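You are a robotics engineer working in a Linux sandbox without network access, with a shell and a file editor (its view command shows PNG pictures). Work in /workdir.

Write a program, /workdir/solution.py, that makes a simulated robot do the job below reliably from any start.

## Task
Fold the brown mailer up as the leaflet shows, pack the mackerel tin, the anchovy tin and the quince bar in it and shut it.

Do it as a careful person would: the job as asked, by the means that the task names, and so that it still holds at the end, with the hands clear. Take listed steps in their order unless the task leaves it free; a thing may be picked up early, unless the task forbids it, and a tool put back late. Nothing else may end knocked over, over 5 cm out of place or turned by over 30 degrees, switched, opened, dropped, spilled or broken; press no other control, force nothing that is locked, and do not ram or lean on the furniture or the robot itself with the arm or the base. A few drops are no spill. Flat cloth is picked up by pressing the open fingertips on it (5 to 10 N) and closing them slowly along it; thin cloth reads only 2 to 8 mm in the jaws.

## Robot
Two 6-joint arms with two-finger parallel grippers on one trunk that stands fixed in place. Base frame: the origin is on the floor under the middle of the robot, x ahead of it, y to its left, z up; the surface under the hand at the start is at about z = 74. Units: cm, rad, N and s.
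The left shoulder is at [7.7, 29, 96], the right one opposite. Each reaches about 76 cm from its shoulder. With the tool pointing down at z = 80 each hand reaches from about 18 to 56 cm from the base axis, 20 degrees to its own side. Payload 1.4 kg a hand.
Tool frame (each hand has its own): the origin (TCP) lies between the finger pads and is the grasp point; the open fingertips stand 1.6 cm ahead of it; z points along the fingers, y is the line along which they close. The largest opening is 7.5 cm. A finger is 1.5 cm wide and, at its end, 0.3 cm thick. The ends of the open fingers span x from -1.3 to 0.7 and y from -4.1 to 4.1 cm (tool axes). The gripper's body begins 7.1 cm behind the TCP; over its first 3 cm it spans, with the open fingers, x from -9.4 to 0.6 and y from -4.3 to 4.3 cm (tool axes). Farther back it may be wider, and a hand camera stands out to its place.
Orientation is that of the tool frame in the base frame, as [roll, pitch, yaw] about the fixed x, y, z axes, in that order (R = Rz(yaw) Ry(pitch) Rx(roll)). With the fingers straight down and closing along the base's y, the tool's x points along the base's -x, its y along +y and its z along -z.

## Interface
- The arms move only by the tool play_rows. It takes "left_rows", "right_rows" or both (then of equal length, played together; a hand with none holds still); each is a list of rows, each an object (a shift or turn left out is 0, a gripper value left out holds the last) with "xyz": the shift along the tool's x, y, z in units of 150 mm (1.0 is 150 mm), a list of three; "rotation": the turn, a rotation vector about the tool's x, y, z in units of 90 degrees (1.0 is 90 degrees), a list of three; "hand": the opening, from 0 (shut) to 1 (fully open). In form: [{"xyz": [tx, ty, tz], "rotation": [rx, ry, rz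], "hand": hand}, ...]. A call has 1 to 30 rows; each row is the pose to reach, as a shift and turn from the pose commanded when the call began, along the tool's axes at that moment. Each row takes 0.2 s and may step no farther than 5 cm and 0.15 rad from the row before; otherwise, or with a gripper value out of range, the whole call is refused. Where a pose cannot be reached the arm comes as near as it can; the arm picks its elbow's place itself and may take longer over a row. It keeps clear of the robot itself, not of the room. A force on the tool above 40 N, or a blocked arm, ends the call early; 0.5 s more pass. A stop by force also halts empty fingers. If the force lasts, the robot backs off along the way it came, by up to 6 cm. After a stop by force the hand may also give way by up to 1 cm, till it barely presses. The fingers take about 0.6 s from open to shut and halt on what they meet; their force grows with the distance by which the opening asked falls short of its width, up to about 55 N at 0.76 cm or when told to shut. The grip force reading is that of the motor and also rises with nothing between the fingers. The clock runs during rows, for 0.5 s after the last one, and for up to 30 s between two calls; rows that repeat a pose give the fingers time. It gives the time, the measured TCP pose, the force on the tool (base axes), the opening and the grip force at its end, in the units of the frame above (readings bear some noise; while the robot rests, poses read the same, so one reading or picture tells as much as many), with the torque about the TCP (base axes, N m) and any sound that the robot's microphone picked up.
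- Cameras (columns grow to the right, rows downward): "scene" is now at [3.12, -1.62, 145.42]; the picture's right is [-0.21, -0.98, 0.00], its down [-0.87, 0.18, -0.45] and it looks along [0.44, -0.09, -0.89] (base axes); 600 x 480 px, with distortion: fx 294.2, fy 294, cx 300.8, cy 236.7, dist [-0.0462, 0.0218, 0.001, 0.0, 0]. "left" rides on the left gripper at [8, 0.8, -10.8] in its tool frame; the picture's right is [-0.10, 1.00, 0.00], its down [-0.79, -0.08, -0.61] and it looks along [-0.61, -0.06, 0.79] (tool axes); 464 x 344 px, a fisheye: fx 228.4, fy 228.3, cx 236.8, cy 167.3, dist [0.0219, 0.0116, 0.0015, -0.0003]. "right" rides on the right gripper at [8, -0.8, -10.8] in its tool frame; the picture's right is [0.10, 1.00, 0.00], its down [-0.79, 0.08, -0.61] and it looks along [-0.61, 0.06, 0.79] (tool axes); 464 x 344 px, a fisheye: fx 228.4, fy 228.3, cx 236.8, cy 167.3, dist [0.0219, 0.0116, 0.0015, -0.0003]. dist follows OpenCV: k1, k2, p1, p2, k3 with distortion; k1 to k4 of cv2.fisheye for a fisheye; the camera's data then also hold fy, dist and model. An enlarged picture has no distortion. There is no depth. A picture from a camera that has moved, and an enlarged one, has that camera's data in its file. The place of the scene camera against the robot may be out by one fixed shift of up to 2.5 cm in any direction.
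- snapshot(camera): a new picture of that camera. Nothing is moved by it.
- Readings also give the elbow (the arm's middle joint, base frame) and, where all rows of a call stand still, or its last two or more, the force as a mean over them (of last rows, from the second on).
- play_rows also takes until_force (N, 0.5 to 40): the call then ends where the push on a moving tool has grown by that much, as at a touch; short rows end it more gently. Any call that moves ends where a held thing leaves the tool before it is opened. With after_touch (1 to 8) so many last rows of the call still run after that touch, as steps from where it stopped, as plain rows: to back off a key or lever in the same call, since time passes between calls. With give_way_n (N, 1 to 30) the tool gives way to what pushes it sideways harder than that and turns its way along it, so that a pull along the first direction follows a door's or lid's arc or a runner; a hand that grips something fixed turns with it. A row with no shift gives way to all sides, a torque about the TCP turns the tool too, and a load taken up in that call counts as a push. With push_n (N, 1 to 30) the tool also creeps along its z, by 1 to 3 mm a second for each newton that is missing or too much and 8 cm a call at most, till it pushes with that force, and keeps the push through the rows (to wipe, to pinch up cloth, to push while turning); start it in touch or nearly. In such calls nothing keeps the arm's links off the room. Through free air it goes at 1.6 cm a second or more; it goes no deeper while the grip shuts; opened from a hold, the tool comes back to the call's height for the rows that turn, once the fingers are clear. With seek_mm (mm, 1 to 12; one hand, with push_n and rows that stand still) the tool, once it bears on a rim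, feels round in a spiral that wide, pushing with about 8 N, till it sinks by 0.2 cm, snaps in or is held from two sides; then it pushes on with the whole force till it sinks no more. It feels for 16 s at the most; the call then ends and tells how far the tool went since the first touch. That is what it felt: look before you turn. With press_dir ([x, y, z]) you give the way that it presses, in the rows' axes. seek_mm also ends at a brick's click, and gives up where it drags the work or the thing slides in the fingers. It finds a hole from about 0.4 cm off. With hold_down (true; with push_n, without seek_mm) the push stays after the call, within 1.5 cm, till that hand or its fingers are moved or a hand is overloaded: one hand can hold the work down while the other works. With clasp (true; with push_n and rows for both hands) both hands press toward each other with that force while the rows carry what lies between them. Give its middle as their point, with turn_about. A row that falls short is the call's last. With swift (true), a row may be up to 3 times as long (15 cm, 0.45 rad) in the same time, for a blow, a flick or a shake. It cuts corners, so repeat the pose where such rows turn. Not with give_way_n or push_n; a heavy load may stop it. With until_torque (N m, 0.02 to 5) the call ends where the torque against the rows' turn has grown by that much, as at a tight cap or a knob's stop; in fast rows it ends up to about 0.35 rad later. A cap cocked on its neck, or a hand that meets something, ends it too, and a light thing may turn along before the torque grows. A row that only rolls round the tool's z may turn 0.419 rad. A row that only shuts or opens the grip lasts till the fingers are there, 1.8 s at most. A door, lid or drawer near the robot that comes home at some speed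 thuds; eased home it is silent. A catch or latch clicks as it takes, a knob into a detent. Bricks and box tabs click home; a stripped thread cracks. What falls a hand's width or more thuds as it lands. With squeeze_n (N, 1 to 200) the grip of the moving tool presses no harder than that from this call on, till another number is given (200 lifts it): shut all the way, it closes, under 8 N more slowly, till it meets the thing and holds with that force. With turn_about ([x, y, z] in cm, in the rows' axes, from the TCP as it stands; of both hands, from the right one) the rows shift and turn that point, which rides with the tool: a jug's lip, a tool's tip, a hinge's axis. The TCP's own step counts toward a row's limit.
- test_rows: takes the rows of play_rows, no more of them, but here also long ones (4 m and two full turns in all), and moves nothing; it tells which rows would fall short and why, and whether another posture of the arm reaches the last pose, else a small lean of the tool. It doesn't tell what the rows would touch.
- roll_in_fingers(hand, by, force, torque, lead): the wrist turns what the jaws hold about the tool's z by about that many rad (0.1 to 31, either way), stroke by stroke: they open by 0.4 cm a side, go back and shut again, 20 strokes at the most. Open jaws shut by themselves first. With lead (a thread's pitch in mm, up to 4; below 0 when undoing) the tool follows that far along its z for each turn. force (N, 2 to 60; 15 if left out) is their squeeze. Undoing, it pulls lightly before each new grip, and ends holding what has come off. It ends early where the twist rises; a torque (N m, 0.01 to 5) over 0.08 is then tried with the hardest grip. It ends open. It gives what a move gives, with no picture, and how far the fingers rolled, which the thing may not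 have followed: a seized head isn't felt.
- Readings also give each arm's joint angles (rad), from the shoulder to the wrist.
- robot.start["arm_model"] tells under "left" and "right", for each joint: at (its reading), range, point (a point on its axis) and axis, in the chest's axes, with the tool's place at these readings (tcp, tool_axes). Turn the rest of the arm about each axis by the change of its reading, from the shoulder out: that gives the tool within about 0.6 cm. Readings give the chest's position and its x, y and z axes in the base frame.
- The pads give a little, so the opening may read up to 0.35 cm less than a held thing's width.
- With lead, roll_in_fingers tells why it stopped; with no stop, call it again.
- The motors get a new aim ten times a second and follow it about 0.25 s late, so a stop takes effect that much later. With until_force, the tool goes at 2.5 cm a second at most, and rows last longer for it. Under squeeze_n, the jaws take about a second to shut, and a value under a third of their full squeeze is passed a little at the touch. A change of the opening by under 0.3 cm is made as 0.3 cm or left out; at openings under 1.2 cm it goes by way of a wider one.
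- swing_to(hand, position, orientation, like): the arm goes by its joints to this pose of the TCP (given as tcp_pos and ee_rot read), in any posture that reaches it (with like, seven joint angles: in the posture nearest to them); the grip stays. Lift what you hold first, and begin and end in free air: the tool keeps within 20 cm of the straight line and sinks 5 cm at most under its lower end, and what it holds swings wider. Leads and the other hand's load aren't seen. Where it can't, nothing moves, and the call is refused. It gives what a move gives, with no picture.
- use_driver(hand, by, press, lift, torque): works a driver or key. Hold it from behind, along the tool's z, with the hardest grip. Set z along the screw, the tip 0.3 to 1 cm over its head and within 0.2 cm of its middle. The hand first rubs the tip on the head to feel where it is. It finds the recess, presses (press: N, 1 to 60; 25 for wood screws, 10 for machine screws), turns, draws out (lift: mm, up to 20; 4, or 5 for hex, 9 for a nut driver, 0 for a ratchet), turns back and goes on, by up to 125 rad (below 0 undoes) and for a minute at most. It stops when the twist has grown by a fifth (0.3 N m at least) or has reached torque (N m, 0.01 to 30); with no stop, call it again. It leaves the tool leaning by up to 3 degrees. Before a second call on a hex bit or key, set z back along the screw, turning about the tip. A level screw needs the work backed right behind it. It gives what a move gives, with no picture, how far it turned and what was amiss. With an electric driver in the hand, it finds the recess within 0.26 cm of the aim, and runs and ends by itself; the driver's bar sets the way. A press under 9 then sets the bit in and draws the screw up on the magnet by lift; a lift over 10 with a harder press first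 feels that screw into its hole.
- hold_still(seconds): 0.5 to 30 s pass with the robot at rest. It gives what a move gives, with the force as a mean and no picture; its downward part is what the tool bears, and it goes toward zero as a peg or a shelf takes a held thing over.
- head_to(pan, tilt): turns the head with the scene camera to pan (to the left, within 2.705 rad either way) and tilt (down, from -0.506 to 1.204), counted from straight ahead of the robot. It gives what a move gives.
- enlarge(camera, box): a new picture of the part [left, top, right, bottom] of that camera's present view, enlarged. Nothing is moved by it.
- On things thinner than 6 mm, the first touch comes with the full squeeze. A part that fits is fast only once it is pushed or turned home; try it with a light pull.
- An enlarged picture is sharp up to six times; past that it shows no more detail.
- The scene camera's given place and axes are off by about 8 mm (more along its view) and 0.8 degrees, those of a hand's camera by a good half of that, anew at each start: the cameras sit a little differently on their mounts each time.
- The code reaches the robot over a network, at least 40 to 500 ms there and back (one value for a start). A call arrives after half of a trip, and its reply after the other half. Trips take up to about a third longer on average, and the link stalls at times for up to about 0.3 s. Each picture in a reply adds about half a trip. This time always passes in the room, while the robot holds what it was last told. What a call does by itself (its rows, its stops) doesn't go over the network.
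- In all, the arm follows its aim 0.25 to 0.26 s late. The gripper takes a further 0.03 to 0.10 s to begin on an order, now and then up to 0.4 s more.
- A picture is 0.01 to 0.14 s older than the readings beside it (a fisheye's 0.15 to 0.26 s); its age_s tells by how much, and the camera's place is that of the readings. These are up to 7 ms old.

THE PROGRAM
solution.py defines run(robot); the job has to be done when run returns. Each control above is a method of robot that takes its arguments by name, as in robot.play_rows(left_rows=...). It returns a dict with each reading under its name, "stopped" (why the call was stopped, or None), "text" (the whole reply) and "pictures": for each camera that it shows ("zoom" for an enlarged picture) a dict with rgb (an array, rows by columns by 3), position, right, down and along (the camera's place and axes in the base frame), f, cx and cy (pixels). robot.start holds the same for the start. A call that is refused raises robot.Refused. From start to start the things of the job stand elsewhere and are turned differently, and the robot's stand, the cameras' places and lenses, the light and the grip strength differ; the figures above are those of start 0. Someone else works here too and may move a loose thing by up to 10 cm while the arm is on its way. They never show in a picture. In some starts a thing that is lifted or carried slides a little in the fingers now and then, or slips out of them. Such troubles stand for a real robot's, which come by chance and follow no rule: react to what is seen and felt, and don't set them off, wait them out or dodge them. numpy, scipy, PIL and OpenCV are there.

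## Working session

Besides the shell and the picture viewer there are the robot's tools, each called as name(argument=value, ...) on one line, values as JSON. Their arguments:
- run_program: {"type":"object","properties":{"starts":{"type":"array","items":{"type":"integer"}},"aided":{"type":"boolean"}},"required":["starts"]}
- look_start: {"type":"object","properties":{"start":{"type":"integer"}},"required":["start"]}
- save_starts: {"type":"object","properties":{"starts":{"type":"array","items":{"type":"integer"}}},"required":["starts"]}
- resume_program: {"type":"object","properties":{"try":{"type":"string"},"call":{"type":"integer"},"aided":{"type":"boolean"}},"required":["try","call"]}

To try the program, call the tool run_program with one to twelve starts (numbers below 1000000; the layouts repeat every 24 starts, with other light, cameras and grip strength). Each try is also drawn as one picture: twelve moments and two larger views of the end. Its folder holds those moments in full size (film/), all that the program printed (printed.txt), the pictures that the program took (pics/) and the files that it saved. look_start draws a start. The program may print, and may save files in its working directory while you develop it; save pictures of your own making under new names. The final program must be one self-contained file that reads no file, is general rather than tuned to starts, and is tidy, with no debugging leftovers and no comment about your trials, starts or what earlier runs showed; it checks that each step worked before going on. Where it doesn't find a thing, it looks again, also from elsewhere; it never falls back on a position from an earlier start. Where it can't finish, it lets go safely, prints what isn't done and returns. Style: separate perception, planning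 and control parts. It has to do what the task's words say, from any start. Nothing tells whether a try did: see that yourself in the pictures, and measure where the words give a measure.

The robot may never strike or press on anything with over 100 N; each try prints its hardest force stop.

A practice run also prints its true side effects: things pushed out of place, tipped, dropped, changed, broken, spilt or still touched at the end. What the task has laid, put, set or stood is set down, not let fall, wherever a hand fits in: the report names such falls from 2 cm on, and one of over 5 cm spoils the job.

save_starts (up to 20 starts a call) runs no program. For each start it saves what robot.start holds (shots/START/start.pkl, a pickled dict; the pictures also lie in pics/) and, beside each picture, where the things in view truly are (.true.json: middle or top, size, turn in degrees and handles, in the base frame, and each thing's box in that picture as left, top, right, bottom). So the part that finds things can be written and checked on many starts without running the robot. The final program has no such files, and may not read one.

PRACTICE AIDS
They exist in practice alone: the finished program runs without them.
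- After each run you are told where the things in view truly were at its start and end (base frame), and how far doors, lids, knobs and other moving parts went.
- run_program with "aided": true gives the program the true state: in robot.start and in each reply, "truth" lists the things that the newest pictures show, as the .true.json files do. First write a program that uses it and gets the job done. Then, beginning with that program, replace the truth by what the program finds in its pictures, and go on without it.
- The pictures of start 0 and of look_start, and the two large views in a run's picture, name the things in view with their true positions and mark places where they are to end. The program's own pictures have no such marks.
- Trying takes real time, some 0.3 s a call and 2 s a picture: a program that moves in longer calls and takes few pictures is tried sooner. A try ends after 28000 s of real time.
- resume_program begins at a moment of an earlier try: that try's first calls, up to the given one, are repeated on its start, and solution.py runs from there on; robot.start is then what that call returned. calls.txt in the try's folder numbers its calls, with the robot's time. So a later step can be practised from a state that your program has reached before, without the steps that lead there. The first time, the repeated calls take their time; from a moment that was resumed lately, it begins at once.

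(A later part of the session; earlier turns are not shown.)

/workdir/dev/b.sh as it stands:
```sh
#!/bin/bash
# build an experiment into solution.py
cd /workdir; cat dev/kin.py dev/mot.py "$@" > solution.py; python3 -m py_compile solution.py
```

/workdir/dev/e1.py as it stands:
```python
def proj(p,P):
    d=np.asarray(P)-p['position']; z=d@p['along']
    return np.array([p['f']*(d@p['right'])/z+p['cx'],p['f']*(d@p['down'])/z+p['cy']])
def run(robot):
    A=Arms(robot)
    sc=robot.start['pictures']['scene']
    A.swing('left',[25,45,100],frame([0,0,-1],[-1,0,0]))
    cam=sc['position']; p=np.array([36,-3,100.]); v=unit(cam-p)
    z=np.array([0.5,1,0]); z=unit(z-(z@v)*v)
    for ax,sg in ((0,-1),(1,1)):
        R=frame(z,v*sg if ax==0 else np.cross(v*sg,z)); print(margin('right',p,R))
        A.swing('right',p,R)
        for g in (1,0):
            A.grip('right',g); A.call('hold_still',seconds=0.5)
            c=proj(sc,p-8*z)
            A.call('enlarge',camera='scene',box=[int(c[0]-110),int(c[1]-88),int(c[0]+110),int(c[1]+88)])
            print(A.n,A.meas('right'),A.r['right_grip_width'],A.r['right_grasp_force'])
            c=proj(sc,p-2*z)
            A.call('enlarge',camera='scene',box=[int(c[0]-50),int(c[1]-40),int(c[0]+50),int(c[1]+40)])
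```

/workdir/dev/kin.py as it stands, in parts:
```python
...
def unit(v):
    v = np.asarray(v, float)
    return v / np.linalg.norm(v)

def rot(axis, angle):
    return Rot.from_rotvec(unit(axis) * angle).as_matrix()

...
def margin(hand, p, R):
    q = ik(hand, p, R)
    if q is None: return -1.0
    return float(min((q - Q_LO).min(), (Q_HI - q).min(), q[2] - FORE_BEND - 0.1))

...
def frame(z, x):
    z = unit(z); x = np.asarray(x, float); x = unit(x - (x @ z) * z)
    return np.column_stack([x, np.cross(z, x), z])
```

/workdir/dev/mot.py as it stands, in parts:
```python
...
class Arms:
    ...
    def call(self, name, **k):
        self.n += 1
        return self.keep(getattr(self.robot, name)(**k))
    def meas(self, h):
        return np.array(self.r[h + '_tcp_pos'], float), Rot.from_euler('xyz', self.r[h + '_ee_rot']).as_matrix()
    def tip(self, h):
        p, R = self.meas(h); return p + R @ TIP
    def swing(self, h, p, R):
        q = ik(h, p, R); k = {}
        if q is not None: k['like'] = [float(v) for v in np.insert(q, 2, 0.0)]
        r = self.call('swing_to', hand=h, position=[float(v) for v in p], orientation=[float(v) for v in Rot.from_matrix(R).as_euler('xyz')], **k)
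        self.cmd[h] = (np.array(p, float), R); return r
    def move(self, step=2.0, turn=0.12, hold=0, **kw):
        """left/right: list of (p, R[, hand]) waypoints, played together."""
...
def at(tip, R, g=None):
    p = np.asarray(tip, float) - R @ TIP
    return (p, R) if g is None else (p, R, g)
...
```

run_program(starts=[4], aided=true)

```text
start 4: the program crashed; ended at 10 s after 11 calls; force stops 0; side effects: none; picture: runs/004_start4/film.png
truly, at the start (base frame, cm): brown mailer middle [41.0, 2.1, 74.1], turned -90.0 degrees; mackerel tin middle [31.1, 48.3, 75.0], turned -151.0 degrees; brown mailer inside top [41.4, 2.1, 74.3], turned -90.0 degrees; anchovy tin middle [63.3, 25.9, 74.9], turned 11.0 degrees; quince bar middle [45.6, -37.4, 74.9], turned 110.0 degrees; brown mailer right front ear middle [31.6, -10.7, 74.1], turned to -0.0 degrees (shut 90.0, open 0.0); brown mailer left front ear middle [31.7, 15.0, 74.1], turned to -0.0 degrees (shut 90.0, open 0.0); brown mailer front wall middle [31.5, 2.1, 74.1], turned to 0.0 degrees (shut 90.0, open 0.0); brown mailer left outer wall middle [41.1, 15.6, 74.1], turned to 0.0 degrees (shut 90.0, open 0.0); brown mailer left wall top middle [41.1, 19.1, 74.1], turned to 0.0 degrees (shut 90.0, open 0.0); brown mailer right outer wall middle [41.0, -11.4, 74.1], turned to 0.0 degrees (shut 90.0, open 0.0); brown mailer left inner wall middle [41.1, 22.5, 74.1], turned to 0.0 degrees (shut 90.0, open 0.0); brown mailer right wall top middle [41.0, -14.9, 74.1], turned to 0.0 degrees (shut 90.0, open 0.0); brown mailer right inner wall middle [41.0, -18.3, 74.1], turned to 0.0 degrees (shut 90.0, open 0.0); brown mailer left back ear middle [50.5, 14.9, 74.1], turned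 to 0.0 degrees (shut 90.0, open 0.0); brown mailer right back ear middle [50.4, -10.8, 74.1], turned to 0.0 degrees (shut 90.0, open 0.0)
truly, at the end (base frame, cm): brown mailer middle [41.0, 2.1, 74.1], turned -90.0 degrees; mackerel tin middle [31.1, 48.3, 75.0], turned -151.0 degrees; brown mailer inside top [41.4, 2.1, 74.3], turned -90.0 degrees; anchovy tin middle [63.3, 25.9, 74.9], turned 11.0 degrees; quince bar middle [45.6, -37.4, 74.9], turned 110.0 degrees; brown mailer front wall middle [31.5, 2.1, 74.1], turned to 0.0 degrees (shut 90.0, open 0.0); brown mailer right front ear middle [31.6, -10.7, 74.1], turned to -0.0 degrees (shut 90.0, open 0.0); brown mailer right outer wall middle [41.0, -11.4, 74.1], turned to 0.0 degrees (shut 90.0, open 0.0); brown mailer right wall top middle [41.0, -14.9, 74.1], turned to 0.0 degrees (shut 90.0, open 0.0); brown mailer back wall middle [50.6, 2.1, 74.1], turned to -0.0 degrees (shut 90.0, open 0.0); brown mailer right back ear middle [50.4, -10.8, 74.1], turned to 0.0 degrees (shut 90.0, open 0.0); brown mailer right inner wall middle [41.0, -18.3, 74.1], turned to 0.0 degrees (shut 90.0, open 0.0); brown mailer left front ear middle [31.7, 15.0, 74.1], turned to -0.0 degrees (shut 90.0, open 0.0); brown mailer left outer wall middle [41.1, 15.6, 74.1], turned to 0.0 degrees (shut 90.0, open 0.0); brown mailer left wall top middle [41.1, 19.1, 74.1], turned to 0.0 degrees (shut 90.0, open 0.0); brown mailer left back ear middle [50.5, 14.9, 74.1], turned to 0.0 degrees (shut 90.0, open 0.0)
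truly, parts that move: brown mailer right front ear turns from 90 (shut) to 0 (open) degrees: -0 at the start, -0 to -0 on the way, -0 at the end; brown mailer left front ear turns from 90 (shut) to 0 (open) degrees: -0 at the start, -0 to -0 on the way, -0 at the end; brown mailer front wall turns from 90 (shut) to 0 (open) degrees: 0 at the start, 0 to 0 on the way, 0 at the end; brown mailer left outer wall turns from 90 (shut) to 0 (open) degrees: 0 at the start, 0 to 0 on the way, 0 at the end; brown mailer left wall top turns from 90 (shut) to 0 (open) degrees: 0 at the start, 0 to 0 on the way, 0 at the end; brown mailer right outer wall turns from 90 (shut) to 0 (open) degrees: 0 at the start, 0 to 0 on the way, 0 at the end; brown mailer left inner wall turns from 90 (shut) to 0 (open) degrees: 0 at the start, 0 to 0 on the way, 0 at the end; brown mailer right wall top turns from 90 (shut) to 0 (open) degrees: 0 at the start, 0 to 0 on the way, 0 at the end
-0.023645114338785467
  !reach right [ 36.  -3. 100.] [ 0.5   0.17  2.75 -1.56  0.87 -0.45]
5 (array([ 36.1 ,  -2.81, 100.27]), array([[ 0.56, -0.75,  0.35],
       [-0.07,  0.37,  0.93],
       [-0.82, -0.55,  0.15]])) 7.52 0.0
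  !reach right [ 36.  -3. 100.] [ 0.5   0.17  2.75 -1.56  0.87 -0.45]
9 (array([ 36.07,  -2.86, 100.25]), array([[ 0.57, -0.75,  0.35],
       [-0.07,  0.37,  0.93],
       [-0.82, -0.55,  0.15]])) 0.0 41.6
-0.07112011481797431
Traceback (most recent call last):
  File "solution.py", line 129, in run
    A.swing('right',p,R)
    ~~~~~~~^^^^^^^^^^^^^
  File "solution.py", line 78, in swing
    r = self.call('swing_to', hand=h, position=[float(v) for v in p], orientation=[float(v) for v in Rot.from_matrix(R).as_euler('xyz')], **k)
  File "solution.py", line 70, in call
    return self.keep(getattr(self.robot, name)(**k))
                     ~~~~~~~~~~~~~~~~~~~~~~~~~^^^^^
Refused: it found no way there; nothing moved
```

```bash
cd /workdir; python3 - <<'E'
s=open('dev/e1.py').read()
s=s.replace("""        R=frame(z,v*sg if ax==0 else np.cross(v*sg,z)); print(margin('right',p,R))
""","""        best=[]
        for px in (30,35,40,45):
          for pz in (100,105,110):
            for zx in (0.3,0.6,1,2):
              p=np.array([px,-3,pz*1.]); v=unit(cam-p); z=np.array([zx,1,0]); z=unit(z-(z@v)*v)
              R=frame(z,v*sg if ax==0 else np.cross(v*sg,z)); best.append((min(margin('right',p,R),0.2)-0.001*np.linalg.norm(cam-p),p,z,R))
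        _,p,z,R=max(best,key=lambda b:b[0]); print(_,p)
""")
open('dev/e1.py','w').write(s)
E
dev/b.sh dev/e1.py
```

```text
(no output)
```

run_program(starts=[4])

```text
start 4: the program ran to its end; ended at 18 s after 19 calls; force stops 0; side effects: none; picture: runs/005_start4/film.png
truly, at the start (base frame, cm): brown mailer middle [41.0, 2.1, 74.1], turned -90.0 degrees; mackerel tin middle [31.1, 48.3, 75.0], turned -151.0 degrees; brown mailer inside top [41.4, 2.1, 74.3], turned -90.0 degrees; anchovy tin middle [63.3, 25.9, 74.9], turned 11.0 degrees; quince bar middle [45.6, -37.4, 74.9], turned 110.0 degrees; brown mailer right front ear middle [31.6, -10.7, 74.1], turned to -0.0 degrees (shut 90.0, open 0.0); brown mailer left front ear middle [31.7, 15.0, 74.1], turned to -0.0 degrees (shut 90.0, open 0.0); brown mailer front wall middle [31.5, 2.1, 74.1], turned to 0.0 degrees (shut 90.0, open 0.0); brown mailer left outer wall middle [41.1, 15.6, 74.1], turned to 0.0 degrees (shut 90.0, open 0.0); brown mailer left wall top middle [41.1, 19.1, 74.1], turned to 0.0 degrees (shut 90.0, open 0.0); brown mailer right outer wall middle [41.0, -11.4, 74.1], turned to 0.0 degrees (shut 90.0, open 0.0); brown mailer left inner wall middle [41.1, 22.5, 74.1], turned to 0.0 degrees (shut 90.0, open 0.0); brown mailer right wall top middle [41.0, -14.9, 74.1], turned to 0.0 degrees (shut 90.0, open 0.0); brown mailer right inner wall middle [41.0, -18.3, 74.1], turned to 0.0 degrees (shut 90.0, open 0.0); brown mailer left back ear middle [50.5, 14.9, 74.1], turned to 0.0 degrees (shut 90.0, open 0.0); brown mailer right back ear middle [50.4, -10.8, 74.1], turned to 0.0 degrees (shut 90.0, open 0.0)
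truly, at the end (base frame, cm): brown mailer middle [41.0, 2.1, 74.1], turned -90.0 degrees; mackerel tin middle [31.1, 48.3, 75.0], turned -151.0 degrees; brown mailer inside top [41.4, 2.1, 74.3], turned -90.0 degrees; anchovy tin middle [63.3, 25.9, 74.9], turned 11.0 degrees; quince bar middle [45.6, -37.4, 74.9], turned 110.0 degrees; brown mailer front wall middle [31.5, 2.1, 74.1], turned to 0.0 degrees (shut 90.0, open 0.0); brown mailer right front ear middle [31.6, -10.7, 74.1], turned to -0.0 degrees (shut 90.0, open 0.0); brown mailer left inner wall middle [41.1, 22.5, 74.1], turned to 0.0 degrees (shut 90.0, open 0.0); brown mailer right outer wall middle [41.0, -11.4, 74.1], turned to 0.0 degrees (shut 90.0, open 0.0); brown mailer right wall top middle [41.0, -14.9, 74.1], turned to 0.0 degrees (shut 90.0, open 0.0); brown mailer left front ear middle [31.7, 15.0, 74.1], turned to -0.0 degrees (shut 90.0, open 0.0); brown mailer left wall top middle [41.1, 19.1, 74.1], turned to 0.0 degrees (shut 90.0, open 0.0); brown mailer right inner wall middle [41.0, -18.3, 74.1], turned to 0.0 degrees (shut 90.0, open 0.0); brown mailer left outer wall middle [41.1, 15.6, 74.1], turned to 0.0 degrees (shut 90.0, open 0.0); brown mailer back wall middle [50.6, 2.1, 74.1], turned to -0.0 degrees (shut 90.0, open 0.0); brown mailer right back ear middle [50.4, -10.8, 74.1], turned to 0.0 degrees (shut 90.0, open 0.0)
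truly, parts that move: brown mailer right front ear turns from 90 (shut) to 0 (open) degrees: -0 at the start, -0 to -0 on the way, -0 at the end; brown mailer left front ear turns from 90 (shut) to 0 (open) degrees: -0 at the start, -0 to -0 on the way, -0 at the end; brown mailer front wall turns from 90 (shut) to 0 (open) degrees: 0 at the start, 0 to 0 on the way, 0 at the end; brown mailer left outer wall turns from 90 (shut) to 0 (open) degrees: 0 at the start, 0 to 0 on the way, 0 at the end; brown mailer left wall top turns from 90 (shut) to 0 (open) degrees: 0 at the start, 0 to 0 on the way, 0 at the end; brown mailer right outer wall turns from 90 (shut) to 0 (open) degrees: 0 at the start, 0 to 0 on the way, 0 at the end; brown mailer left inner wall turns from 90 (shut) to 0 (open) degrees: 0 at the start, 0 to 0 on the way, 0 at the end; brown mailer right wall top turns from 90 (shut) to 0 (open) degrees: 0 at the start, 0 to 0 on the way, 0 at the end
0.15533509431332024 [ 30.  -3. 110.]
5 (array([ 30.11,  -2.85, 109.97]), array([[ 0.57, -0.78,  0.24],
       [-0.09,  0.23,  0.97],
       [-0.81, -0.58,  0.06]])) 7.52 0.0
9 (array([ 30.08,  -2.87, 110.  ]), array([[ 0.57, -0.78,  0.25],
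       [-0.09,  0.24,  0.97],
       [-0.81, -0.58,  0.06]])) 0.0 41.6
0.15533509431332024 [ 30.  -3. 110.]
14 (array([ 29.8 ,  -2.99, 109.7 ]), array([[-0.78, -0.58,  0.24],
       [ 0.23,  0.09,  0.97],
       [-0.58,  0.81,  0.06]])) 7.52 0.0
18 (array([ 29.83,  -2.97, 109.81]), array([[-0.78, -0.58,  0.24],
       [ 0.23,  0.09,  0.97],
       [-0.58,  0.81,  0.06]])) 0.0 38.3
```

```bash
cd /workdir; cat > dev/mont.py <<'E'
import sys,glob,numpy as np
from PIL import Image,ImageDraw
# usage: mont.py out cols scale gamma files...
out,cols,sc,gam=sys.argv[1],int(sys.argv[2]),float(sys.argv[3]),float(sys.argv[4]);fs=sys.argv[5:]
W,H=int(600*sc),int(480*sc)
M=Image.new('RGB',(W*cols,H*-(-len(fs)//cols)))
for i,f in enumerate(fs):
    im=Image.open(f).convert('RGB'); k=min(W/im.width,H/im.height); im=im.resize((int(im.width*k),int(im.height*k)),Image.LANCZOS)
    im=Image.fromarray((255*(np.array(im)/255)**gam).astype('uint8'))
    ImageDraw.Draw(im).text((3,3),f.split('/')[-1][:-4],fill=(255,255,0))
    M.paste(im,(i%cols*W,i//cols*H))
M.save(out)
E
ls runs/005_start4/pics/*zoom.png; python3 dev/mont.py tmp/a.png 4 0.8 0.5 runs/005_start4/pics/*zoom.png
```

```text
runs/005_start4/pics/006_zoom.png
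runs/005_start4/pics/007_zoom.png
runs/005_start4/pics/010_zoom.png
runs/005_start4/pics/011_zoom.png
runs/005_start4/pics/016_zoom.png
runs/005_start4/pics/017_zoom.png
runs/005_start4/pics/021_zoom.png
runs/005_start4/pics/022_zoom.png
```

View /workdir/tmp/a.png

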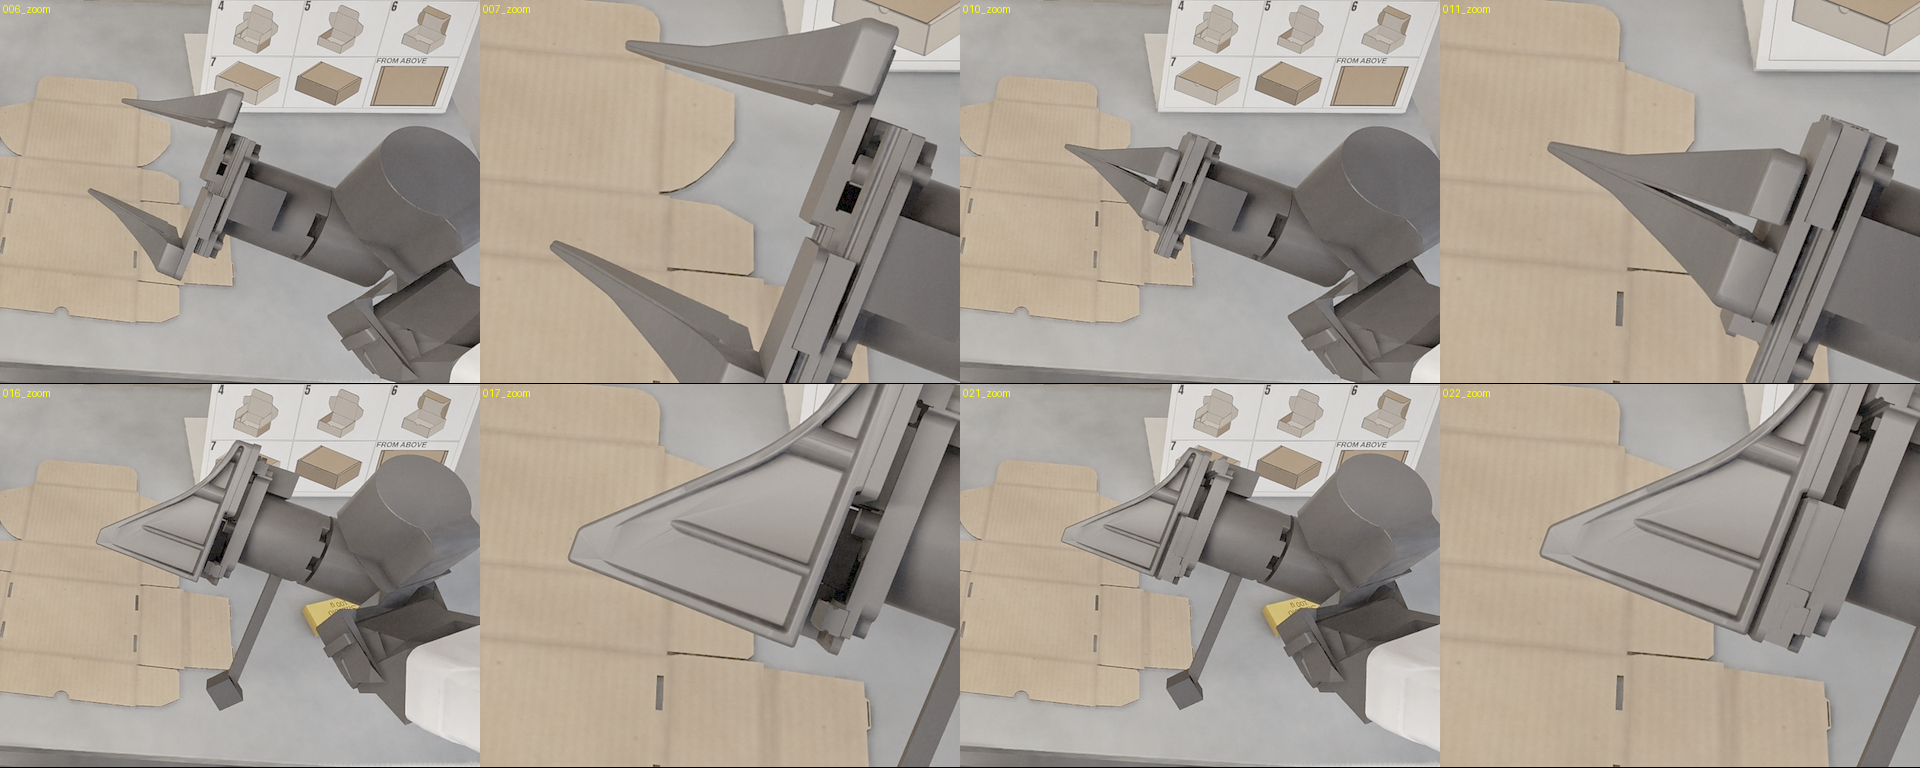

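```bash
cd /workdir; cat > tmp/rect2.py <<'E'
import json,numpy as np,cv2
from PIL import Image
R1=np.array([[ 0.57, -0.78,  0.245],[-0.09,  0.235,  0.97],[-0.81, -0.58,  0.06]])
R2=np.array([[-0.78, -0.58,  0.24],[ 0.23,  0.09,  0.97],[-0.58,  0.81,  0.06]])
outs=[]
for n,p0,R,ax,off in (('006',[30.11,-2.85,109.97],R1,1,0),('010',[30.08,-2.87,110],R1,1,0),('021',[29.83,-2.97,109.81],R2,0,0)):
    p=json.load(open(f'runs/005_start4/pics/{n}_zoom.json'));im=np.array(Image.open(f'runs/005_start4/pics/{n}_zoom.png').convert('RGB'))
    S=22;zs=np.arange(4,-23,-1/S);xs=np.arange(-12,12,1/S)
    Z,X=np.meshgrid(zs,xs)
    P=np.array(p0)+Z[...,None]*R[:,2]+X[...,None]*R[:,ax]-p['position']
    z=P@p['along'];u=p['f']*(P@p['right'])/z+p['cx'];v=p['f']*(P@p['down'])/z+p['cy']
    o=cv2.remap(im,u.astype('f4'),v.astype('f4'),cv2.INTER_CUBIC);o=(255*(o/255)**.5).astype('uint8')
    for k in range(-22,4,2):
        c=int((4-k)*S);o[:,c]=o[:,c]*.8;cv2.putText(o,str(k),(c,12),0,.35,(0,0,255))
    for k in range(-10,12,2):
        c=int((k+12)*S);o[c]=o[c]*.8;cv2.putText(o,str(k),(0,c),0,.35,(0,0,255))
    outs.append(o)
Image.fromarray(np.hstack(outs)).save('tmp/a.png')
E
python3 tmp/rect2.py
```

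```text
(no output)
```

View /workdir/tmp/a.png

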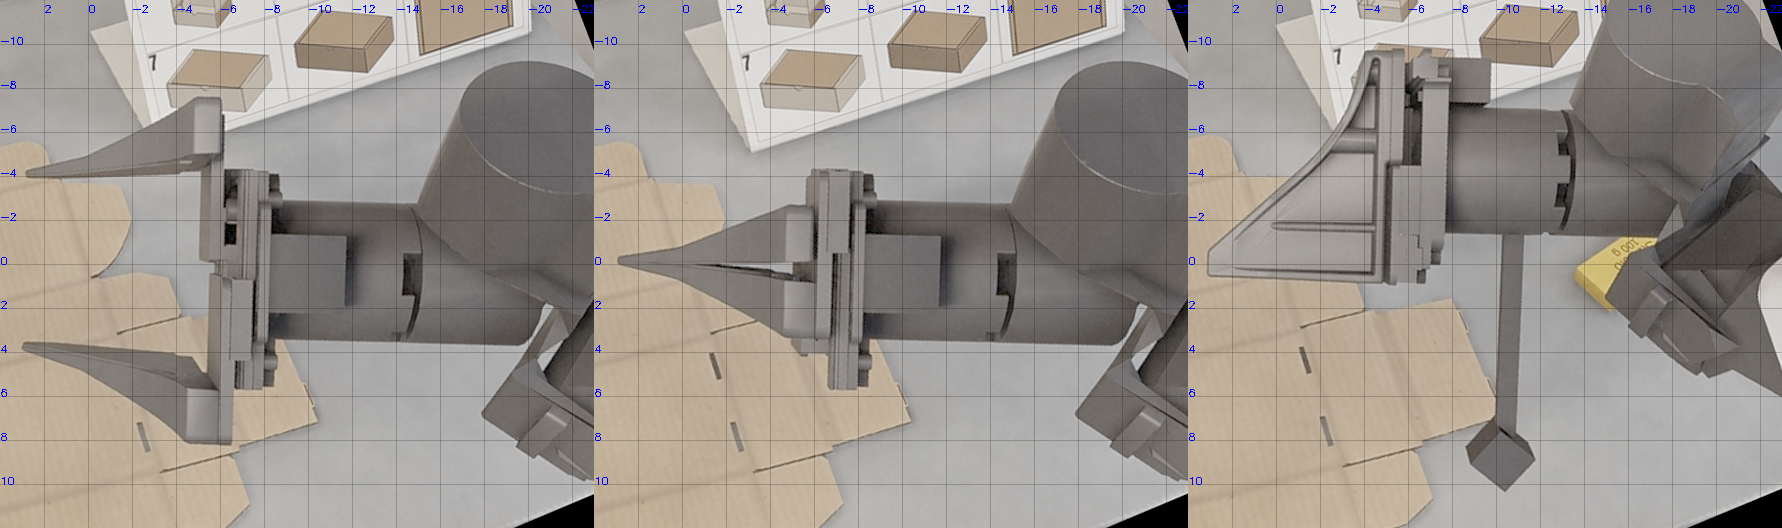

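```bash
cd /workdir
cat > dev/util.py <<'E'
def proj(p,P):
    d=np.asarray(P)-p['position']; z=d@p['along']
    return np.array([p['f']*(d@p['right'])/z+p['cx'],p['f']*(d@p['down'])/z+p['cy']])
AB={'front wall':'F','back wall':'B','lid':'Ld','tuck flap':'Tk','left front ear':'lfe','left back ear':'lbe','right front ear':'rfe','right back ear':'rbe','left outer wall':'lo','left wall top':'lt','left inner wall':'li','right outer wall':'ro','right wall top':'rt','right inner wall':'ri','left lid wing':'lw','right lid wing':'rw'}
def st(A,tag='',hands=('left','right')):
    m=A.T['brown mailer']
    s=f"{A.n} {tag} box {m['centre']} {m['yaw']:.0f} t{m['tilt']} "+' '.join(f"{a}={A.T[n]['now']:.0f}" for n,a in AB.items() if n in A.T and abs(A.T[n]['now'])>0.6)
    for h in hands:
        s+=f" |{h[0]} {A.tip(h).round(1)} e{(A.meas(h)[0]-A.cmd[h][0]).round(1)} F{np.array(A.r[h+'_force']).round(0)}"
    snd=[l for l in A.r['text'].split('\n') if 'sound' in l or 'hear' in l]
    print(s.replace('[ ','[').replace('  ',' '),*snd)
def lean(tilt,toward,xdir):
    """tool pointing down, its body leaning by tilt deg toward heading 'toward' (deg); camera side at heading xdir"""
    t=np.radians(toward); x=np.radians(xdir)
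    return rot([-math.sin(t),math.cos(t),0],np.radians(tilt))@frame([0,0,-1],[math.cos(x),math.sin(x),0])
def zoom(A,P,w=70):
    sc=A.sc; c=proj(sc,P)
    return A.call('enlarge',camera='scene',box=[int(c[0]-w),int(c[1]-w*.8),int(c[0]+w),int(c[1]+w*.8)])
def park(A):
    A.swing('left',[25,45,100],lean(0,0,180)); A.swing('right',[25,-45,100],lean(0,0,180))
    A.sc=A.call('snapshot',camera='scene')['pictures']['scene']
E
cat > dev/e2.py <<'E'
def run(robot):
    A=Arms(robot); park(A)
    print(len(A.r['truth']),len(A.T))
    RL=lean(25,110,120); RR=lean(30,180,-90)@rot([0,1,0],0.0)
    A.swing('left',*at([41,9,80],RL)); A.swing('right',*at([26.5,-4,80],RR))
    A.move(left=[at([41,9,76],RL,0)],right=[at([26.5,-4,76],RR,0)],squeeze_n=10); st(A)
    for z in (75,74.5,74,73.5,73):
        A.move(left=[at([41,9,z],RL)],right=[at([26.5,-4,max(z,73.7)],RR)]); st(A,z)
    for x in (27.5,28,28.5,29,29.5,30):
        A.move(right=[at([x,-4,73.7],RR)]); st(A,x,['right'])
    zoom(A,[32,0,74])
    for x,z in ((30,74.5),(30,75),(30,75.5),(30.3,76),(31,77),(32,78),(33,79),(34,79),(35,79),(32,79),(27,79)):
        A.move(right=[at([x,-4,z],RR)]); st(A,(x,z),['right'])
    zoom(A,[32,0,74]); print(len(A.r['truth']))
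E
dev/b.sh dev/util.py dev/e2.py
```

```text
(no output)
```

run_program(starts=[4], aided=true)

```text
start 4: the program ran to its end; ended at 31 s after 30 calls; force stops 0; side effects: prize box is still touched; picture: runs/006_start4/film.png
truly, at the start (base frame, cm): brown mailer middle [41.0, 2.1, 74.1], turned -90.0 degrees; mackerel tin middle [31.1, 48.3, 75.0], turned -151.0 degrees; brown mailer inside top [41.4, 2.1, 74.3], turned -90.0 degrees; anchovy tin middle [63.3, 25.9, 74.9], turned 11.0 degrees; quince bar middle [45.6, -37.4, 74.9], turned 110.0 degrees; brown mailer right front ear middle [31.6, -10.7, 74.1], turned to -0.0 degrees (shut 90.0, open 0.0); brown mailer left front ear middle [31.7, 15.0, 74.1], turned to -0.0 degrees (shut 90.0, open 0.0); brown mailer front wall middle [31.5, 2.1, 74.1], turned to 0.0 degrees (shut 90.0, open 0.0); brown mailer left outer wall middle [41.1, 15.6, 74.1], turned to 0.0 degrees (shut 90.0, open 0.0); brown mailer left wall top middle [41.1, 19.1, 74.1], turned to 0.0 degrees (shut 90.0, open 0.0); brown mailer right outer wall middle [41.0, -11.4, 74.1], turned to 0.0 degrees (shut 90.0, open 0.0); brown mailer left inner wall middle [41.1, 22.5, 74.1], turned to 0.0 degrees (shut 90.0, open 0.0); brown mailer right wall top middle [41.0, -14.9, 74.1], turned to 0.0 degrees (shut 90.0, open 0.0); brown mailer right inner wall middle [41.0, -18.3, 74.1], turned to 0.0 degrees (shut 90.0, open 0.0); brown mailer left back ear middle [50.5, 14.9, 74.1], turned to 0.0 degrees (shut 90.0, open 0.0); brown mailer right back ear middle [50.4, -10.8, 74.1], turned to 0.0 degrees (shut 90.0, open 0.0)
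truly, at the end (base frame, cm): brown mailer middle [41.0, 1.9, 74.1], turned -90.0 degrees; mackerel tin middle [31.1, 48.3, 75.0], turned -151.0 degrees; brown mailer inside top [41.4, 1.9, 74.3], turned -90.0 degrees; anchovy tin middle [63.3, 25.9, 74.9], turned 11.0 degrees; quince bar middle [45.6, -37.4, 74.9], turned 110.0 degrees; brown mailer left outer wall middle [40.9, 15.4, 74.2], turned to 0.0 degrees (shut 90.0, open 0.0); brown mailer left wall top middle [40.9, 18.9, 74.2], turned to -0.0 degrees (shut 90.0, open 0.0); brown mailer front wall middle [31.5, 1.9, 74.1], turned to 0.0 degrees (shut 90.0, open 0.0); brown mailer right front ear middle [31.6, -11.0, 74.2], turned to 0.0 degrees (shut 90.0, open 0.0); brown mailer left back ear middle [50.4, 14.8, 74.2], turned to 0.0 degrees (shut 90.0, open 0.0); brown mailer left front ear middle [31.5, 14.8, 74.2], turned to 0.0 degrees (shut 90.0, open 0.0); brown mailer back wall middle [50.6, 1.9, 74.1], turned to 0.0 degrees (shut 90.0, open 0.0); brown mailer left inner wall middle [40.9, 22.3, 74.2], turned to -0.0 degrees (shut 90.0, open 0.0); brown mailer right outer wall middle [41.0, -11.6, 74.2], turned to 0.0 degrees (shut 90.0, open 0.0); brown mailer right wall top middle [41.0, -15.1, 74.2], turned to -0.0 degrees (shut 90.0, open 0.0); brown mailer left lid wing middle [60.0, 13.5, 74.2], turned to 0.0 degrees (shut 90.0, open 0.0)
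truly, parts that move: brown mailer right front ear turns from 90 (shut) to 0 (open) degrees: -0 at the start, -0 to -0 on the way, 0 at the end; brown mailer left front ear turns from 90 (shut) to 0 (open) degrees: -0 at the start, -0 to -0 on the way, 0 at the end; brown mailer front wall turns from 90 (shut) to 0 (open) degrees: 0 at the start, 0 to 0 on the way, 0 at the end; brown mailer left outer wall turns from 90 (shut) to 0 (open) degrees: 0 at the start, 0 to 0 on the way, 0 at the end; brown mailer left wall top turns from 90 (shut) to 0 (open) degrees: 0 at the start, 0 to 0 on the way, -0 at the end; brown mailer right outer wall turns from 90 (shut) to 0 (open) degrees: 0 at the start, 0 to 0 on the way, 0 at the end; brown mailer left inner wall turns from 90 (shut) to 0 (open) degrees: 0 at the start, 0 to 0 on the way, -0 at the end; brown mailer right wall top turns from 90 (shut) to 0 (open) degrees: 0 at the start, 0 to 0 on the way, -0 at the end
12 17
6 box [41.0, 2.1, 74.1] -90 t0 |l [41.  9. 76.3] e[-0.  0.  0.3] F[-4. 1. 2.] |r [26.6 -3.9 76.1] e[0.1 0. 0.1] F[-0. -2. 1.]
7 75 box [41.0, 2.1, 74.1] -90 t0 |l [41.2 8.9 75.5] e[0.2 -0.1 0.5] F[2. -1. 1.] |r [26.6 -4. 75.2] e[0.1 0. 0.2] F[-1. -1. 2.]
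8 74.5 box [41.0, 2.1, 74.1] -90 t0 |l [41.2 8.9 74.9] e[0.2 -0.1 0.4] F[-2. 2. 2.] |r [26.5 -3.9 74.7] e[0. 0.1 0.2] F[-0. -1. -1.]
9 74 box [41.0, 2.0, 74.1] -90 t0 |l [41.4 8.9 74.7] e[0.3 -0.1 0.7] F[-5. 2. 5.] |r [26.5 -4.1 74.1] e[0. -0.1 0.1] F[0. -0. 1.]
10 73.5 box [40.9, 1.9, 74.1] -90 t0 |l [41.4 8.9 74.6] e[0.4 -0.1 1.1] F[-2. 2. 7.] |r [26.5 -4.1 74.1] e[0. -0.1 0.4] F[0. -2. 2.]
11 73 box [40.9, 1.9, 74.1] -90 t0 |l [41.5 8.9 74.6] e[0.4 -0.  1.6] F[-4. 3. 10.] |r [26.5 -4.1 74. ] e[0. -0.1 0.3] F[0. -2. 2.]
12 27.5 box [40.9, 1.9, 74.1] -90 t0 |r [27.3 -4.1 74. ] e[-0.2 -0.1 0.3] F[-1. -1. 1.]
13 28 box [40.9, 1.9, 74.1] -90 t0 |r [27.8 -4.1 74. ] e[-0.2 -0.1 0.3] F[-3. -2. 2.]
14 28.5 box [40.9, 1.9, 74.1] -90 t0 |r [28.3 -4.1 74. ] e[-0.2 -0.1 0.3] F[-2. -2. 2.]
15 29 box [41.0, 1.9, 74.1] -90 t0 |r [28.9 -4.2 74. ] e[-0.1 -0.2 0.3] F[-2. -2. 1.]
16 29.5 box [41.0, 1.9, 74.1] -90 t0 |r [29.4 -4.1 74.1] e[-0.1 -0.1 0.4] F[-2. -3. 1.]
17 30 box [41.0, 1.9, 74.1] -90 t0 |r [29.8 -4.1 74. ] e[-0.2 -0.1 0.3] F[-1. -2. 1.]
19 (30, 74.5) box [41.0, 1.9, 74.1] -90 t0 |r [29.7 -4.3 74. ] e[-0.3 -0.3 -0.5] F[-0. -0. -2.]
20 (30, 75) box [41.0, 1.9, 74.1] -90 t0 |r [29.7 -4.3 74.5] e[-0.3 -0.3 -0.5] F[-1. -0. -2.]
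21 (30, 75.5) box [41.0, 1.9, 74.1] -90 t0 |r [29.7 -4.3 75.1] e[-0.3 -0.3 -0.4] F[-1. 0. -2.]
22 (30.3, 76) box [41.0, 1.9, 74.1] -90 t0 |r [30.1 -4.3 75.6] e[-0.2 -0.2 -0.4] F[-0. -0. -2.]
23 (31, 77) box [41.0, 1.9, 74.1] -90 t0 |r [30.7 -4.2 76.6] e[-0.2 -0.2 -0.4] F[-0. 0. -3.]
24 (32, 78) box [41.0, 1.9, 74.1] -90 t0 |r [31.7 -4.2 77.6] e[-0.2 -0.1 -0.4] F[-0. -1. -2.]
25 (33, 79) box [41.0, 1.9, 74.1] -90 t0 |r [32.7 -4.2 78.6] e[-0.3 -0.2 -0.4] F[1. 0. -2.]
26 (34, 79) box [41.0, 1.9, 74.1] -90 t0 |r [33.9 -4.1 79. ] e[-0.1 -0.1 0. ] F[-0. -1. -0.]
27 (35, 79) box [41.0, 1.9, 74.1] -90 t0 |r [34.9 -4.1 79.4] e[-0.1 -0.1 0.4] F[-2. -2. 1.]
28 (32, 79) box [41.0, 1.9, 74.1] -90 t0 |r [32. -4.1 78.7] e[0.1 -0.1 -0.3] F[1. 2. -2.]
29 (27, 79) box [41.0, 1.9, 74.1] -90 t0 |r [27.2 -4.1 78.9] e[0.2 -0.2 -0.1] F[2. 3. -1.]
16
```

```bash
cd /workdir; python3 dev/mont.py tmp/a.png 2 1 0.6 runs/006_start4/pics/*zoom.png
```

```text
(no output)
```

View /workdir/tmp/a.png

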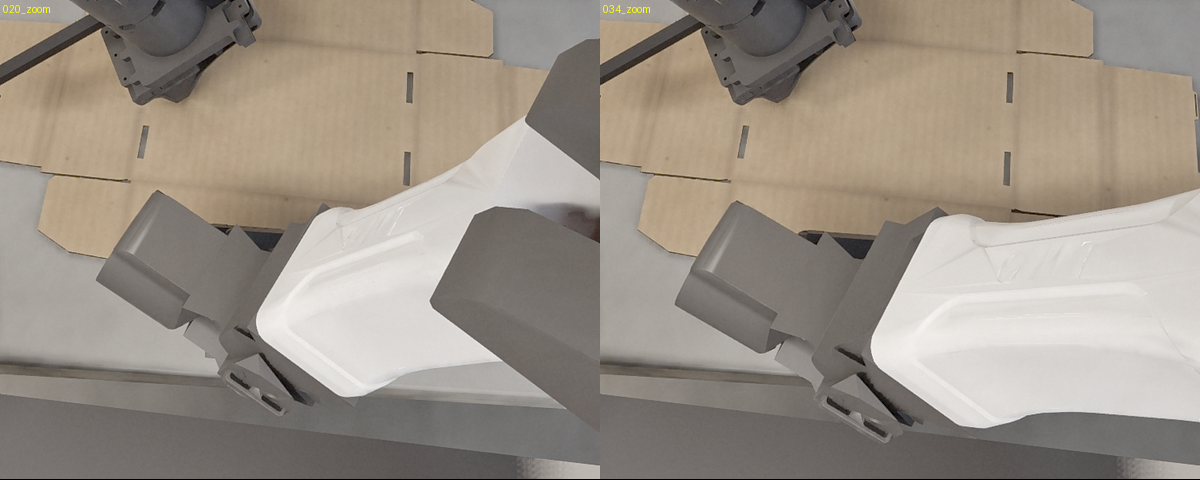

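```bash
cd /workdir; cat > dev/e2.py <<'E'
def run(robot):
    A=Arms(robot); park(A)
    RL=lean(25,110,120); RR=lean(30,180,-90)
    A.swing('left',*at([41,9,80],RL)); A.swing('right',*at([26.5,-4,80],RR))
    A.move(left=[at([41,9,76],RL,0)],right=[at([26.5,-4,76],RR,0)],squeeze_n=10)
    A.move(left=[at([41,9,72.5],RL)],right=[at([26.5,-4,72.8],RR)],step=0.7); st(A)
    for x in (28,28.5,29,29.5,30):
        A.move(right=[at([x,-4,73.0],RR)]); st(A,x,['right'])
    A.call('snapshot',camera='right'); zoom(A,[40,0,74],90)
    for x,z in ((30,74),(30,74.5),(30,75),(30.3,76),(31,77),(32,78),(33,79),(34,79),(35,79),(32,79),(26,79)):
        A.move(right=[at([x,-4,z],RR)]); st(A,(x,z),['right'])
        if z==76 or x==35: A.call('snapshot',camera='right')
    zoom(A,[32,0,74])
E
dev/b.sh dev/util.py dev/e2.py
```

```text
(no output)
```

run_program(starts=[4], aided=true)

```text
start 4: the program ran to its end; ended at 30 s after 28 calls; force stops 0; side effects: prize box is still touched; picture: runs/007_start4/film.png
truly, at the start (base frame, cm): brown mailer middle [41.0, 2.1, 74.1], turned -90.0 degrees; mackerel tin middle [31.1, 48.3, 75.0], turned -151.0 degrees; brown mailer inside top [41.4, 2.1, 74.3], turned -90.0 degrees; anchovy tin middle [63.3, 25.9, 74.9], turned 11.0 degrees; quince bar middle [45.6, -37.4, 74.9], turned 110.0 degrees; brown mailer right front ear middle [31.6, -10.7, 74.1], turned to -0.0 degrees (shut 90.0, open 0.0); brown mailer left front ear middle [31.7, 15.0, 74.1], turned to -0.0 degrees (shut 90.0, open 0.0); brown mailer front wall middle [31.5, 2.1, 74.1], turned to 0.0 degrees (shut 90.0, open 0.0); brown mailer left outer wall middle [41.1, 15.6, 74.1], turned to 0.0 degrees (shut 90.0, open 0.0); brown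 mailer left wall top middle [41.1, 19.1, 74.1], turned to 0.0 degrees (shut 90.0, open 0.0); brown mailer right outer wall middle [41.0, -11.4, 74.1], turned to 0.0 degrees (shut 90.0, open 0.0); brown mailer left inner wall middle [41.1, 22.5, 74.1], turned to 0.0 degrees (shut 90.0, open 0.0); brown mailer right wall top middle [41.0, -14.9, 74.1], turned to 0.0 degrees (shut 90.0, open 0.0); brown mailer right inner wall middle [41.0, -18.3, 74.1], turned to 0.0 degrees (shut 90.0, open 0.0); brown mailer left back ear middle [50.5, 14.9, 74.1], turned to 0.0 degrees (shut 90.0, open 0.0); brown mailer right back ear middle [50.4, -10.8, 74.1], turned to 0.0 degrees (shut 90.0, open 0.0)
truly, at the end (base frame, cm): brown mailer middle [41.0, 1.8, 74.1], turned -90.0 degrees; mackerel tin middle [31.1, 48.3, 75.0], turned -151.0 degrees; brown mailer inside top [41.4, 1.8, 74.3], turned -90.0 degrees; anchovy tin middle [63.3, 25.9, 74.9], turned 11.0 degrees; quince bar middle [45.6, -37.4, 74.9], turned 110.0 degrees; brown mailer left outer wall middle [41.0, 15.3, 74.2], turned to 0.0 degrees (shut 90.0, open 0.0); brown mailer left wall top middle [41.0, 18.8, 74.2], turned to -0.0 degrees (shut 90.0, open 0.0); brown mailer left back ear middle [50.4, 14.7, 74.2], turned to 0.0 degrees (shut 90.0, open 0.0); brown mailer front wall middle [31.5, 1.8, 74.2], turned to 0.0 degrees (shut 90.0, open 0.0); brown mailer left front ear middle [31.6, 14.7, 74.2], turned to 0.0 degrees (shut 90.0, open 0.0); brown mailer right front ear middle [31.6, -11.1, 74.2], turned to 0.0 degrees (shut 90.0, open 0.0); brown mailer back wall middle [50.6, 1.8, 74.1], turned to -0.0 degrees (shut 90.0, open 0.0); brown mailer left inner wall middle [41.0, 22.2, 74.2], turned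 to -0.0 degrees (shut 90.0, open 0.0); brown mailer right outer wall middle [41.0, -11.7, 74.2], turned to 0.0 degrees (shut 90.0, open 0.0); brown mailer left lid wing middle [60.1, 13.4, 74.2], turned to 0.0 degrees (shut 90.0, open 0.0); brown mailer lid middle [59.9, 1.8, 74.1], turned to 0.0 degrees (shut 90.0, open 0.0)
truly, parts that move: brown mailer right front ear turns from 90 (shut) to 0 (open) degrees: -0 at the start, -0 to -0 on the way, 0 at the end; brown mailer left front ear turns from 90 (shut) to 0 (open) degrees: -0 at the start, -0 to -0 on the way, 0 at the end; brown mailer front wall turns from 90 (shut) to 0 (open) degrees: 0 at the start, 0 to 0 on the way, 0 at the end; brown mailer left outer wall turns from 90 (shut) to 0 (open) degrees: 0 at the start, 0 to 0 on the way, 0 at the end; brown mailer left wall top turns from 90 (shut) to 0 (open) degrees: 0 at the start, 0 to 0 on the way, -0 at the end; brown mailer right outer wall turns from 90 (shut) to 0 (open) degrees: 0 at the start, 0 to 0 on the way, 0 at the end; brown mailer left inner wall turns from 90 (shut) to 0 (open) degrees: 0 at the start, 0 to 0 on the way, -0 at the end; brown mailer right wall top turns from 90 (shut) to 0 (open) degrees: 0 at the start, 0 to 0 on the way, 0 at the end
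7 box [41.0, 1.8, 74.1] -90 t0 |l [41.7 8.7 74.7] e[0.7 -0.3 2.1] F[-2. 0. 5.] |r [26.5 -3.8 74. ] e[0. 0.2 1.2] F[-0. -3. 2.]
8 28 box [41.0, 1.8, 74.1] -90 t0 |r [27.9 -3.8 74.2] e[-0.1 0.2 1.2] F[-2. -1. 2.]
9 28.5 box [41.0, 1.8, 74.1] -90 t0 |r [28.4 -4. 74.2] e[-0.1 -0.  1.2] F[-2. -2. 1.]
10 29 box [41.0, 1.8, 74.1] -90 t0 |r [28.9 -4.2 74.2] e[-0.1 -0.2 1.2] F[-2. -3. 2.]
11 29.5 box [41.0, 1.8, 74.1] -90 t0 |r [29.4 -4.1 74.2] e[-0.1 -0.1 1.2] F[-1. -2. 3.]
12 30 box [41.0, 1.8, 74.1] -90 t0 |r [29.8 -4.1 74.2] e[-0.2 -0.1 1.2] F[-2. -3. 3.]
15 (30, 74) box [41.0, 1.8, 74.1] -90 t0 |r [29.7 -4.3 74.6] e[-0.2 -0.2 0.6] F[2. 2. -4.]
16 (30, 74.5) box [41.0, 1.8, 74.1] -90 t0 |r [29.8 -4.2 75.1] e[-0.2 -0.2 0.6] F[-0. 1. -3.]
17 (30, 75) box [41.0, 1.8, 74.1] -90 t0 |r [29.9 -4.2 75.7] e[-0.1 -0.2 0.7] F[-1. -1. -2.]
18 (30.3, 76) box [41.0, 1.8, 74.1] -90 t0 |r [30. -4.2 76.7] e[-0.3 -0.2 0.7] F[-2. -0. -2.]
20 (31, 77) box [41.0, 1.8, 74.1] -90 t0 |r [30.7 -4.2 77.7] e[-0.3 -0.2 0.7] F[-1. -0. -3.]
21 (32, 78) box [41.0, 1.8, 74.1] -90 t0 |r [31.8 -4.2 78.6] e[-0.2 -0.1 0.6] F[-1. 0. -3.]
22 (33, 79) box [41.0, 1.8, 74.1] -90 t0 |r [32.9 -4.2 79.5] e[-0.1 -0.2 0.5] F[-1. -1. -1.]
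23 (34, 79) box [41.0, 1.8, 74.1] -90 t0 |r [33.9 -4.2 79.8] e[-0.1 -0.2 0.8] F[-2. -2. -0.]
24 (35, 79) box [41.0, 1.8, 74.1] -90 t0 |r [34.9 -4. 80.3] e[-0.1 0.  1.3] F[-1. -2. 1.]
26 (32, 79) box [41.0, 1.8, 74.1] -90 t0 |r [32.1 -3.9 79.7] e[0.2 0.1 0.7] F[2. 2. -1.]
27 (26, 79) box [41.0, 1.8, 74.1] -90 t0 |r [26.1 -3.8 79.6] e[0.2 0.1 0.6] F[2. 3. -0.]
```

```bash
cd /workdir; cat > dev/e3.py <<'E'
def ex(r):
    skip=('left_','right_','chest','head','clock')
    return [l for l in r['text'].split('\n') if not l.startswith(skip)], r['clock']
def run(robot):
    A=Arms(robot); park(A)
    RL=lean(25,110,120); RR=lean(30,180,-90)
    A.swing('left',*at([41,9,80],RL)); A.swing('right',*at([26.5,-4,80],RR))
    r=A.move(left=[at([41,9,76],RL,0)],right=[at([26.5,-4,76],RR,0)],squeeze_n=10); st(A); print(ex(r))
    r=A.move(left=[at([41,9,72.5],RL)],right=[at([26.5,-4,72.8],RR)],step=0.7); st(A); print(ex(r))
    r=A.call('hold_still',seconds=2); st(A); print(ex(r))
    r=A.move(left=[at([41,9,72.],RL)],right=[at([26.5,-4,72.3],RR)],step=0.7); st(A); print(ex(r))
    r=A.move(left=[at([41,9,71.5],RL)],right=[at([26.5,-4,71.8],RR)],step=0.7); st(A); print(ex(r))
    r=A.move(left=[at([41,9,71.],RL)],right=[at([26.5,-4,71.3],RR)],step=0.7); st(A); print(ex(r))
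    r=A.move(left=[at([41,9,70.5],RL)],right=[at([26.5,-4,70.8],RR)],step=0.7); st(A); print(ex(r))
    r=A.move(left=[at([41,9,78],RL)],right=[at([26.5,-4,78],RR)],step=0.7); st(A); print(ex(r))
    r=A.move(left=[at([41,9,70],RL)],step=0.7,until_force=6); st(A); print(ex(r))
    r=A.move(left=[A.cmd['left']]*3,push_n=10,hold_down=True); st(A); print(ex(r))
    r=A.move(right=[at([26.5,-4,76],RR)],step=0.7); st(A); print(ex(r))
    r=A.move(right=[A.cmd['right']]*5,push_n=4); st(A); print(ex(r))
E
dev/b.sh dev/util.py dev/e3.py; python3 dev/mont.py tmp/a.png 3 0.9 0.6 runs/007_start4/pics/0[1-9]*right.png
```

```text
(no output)
```

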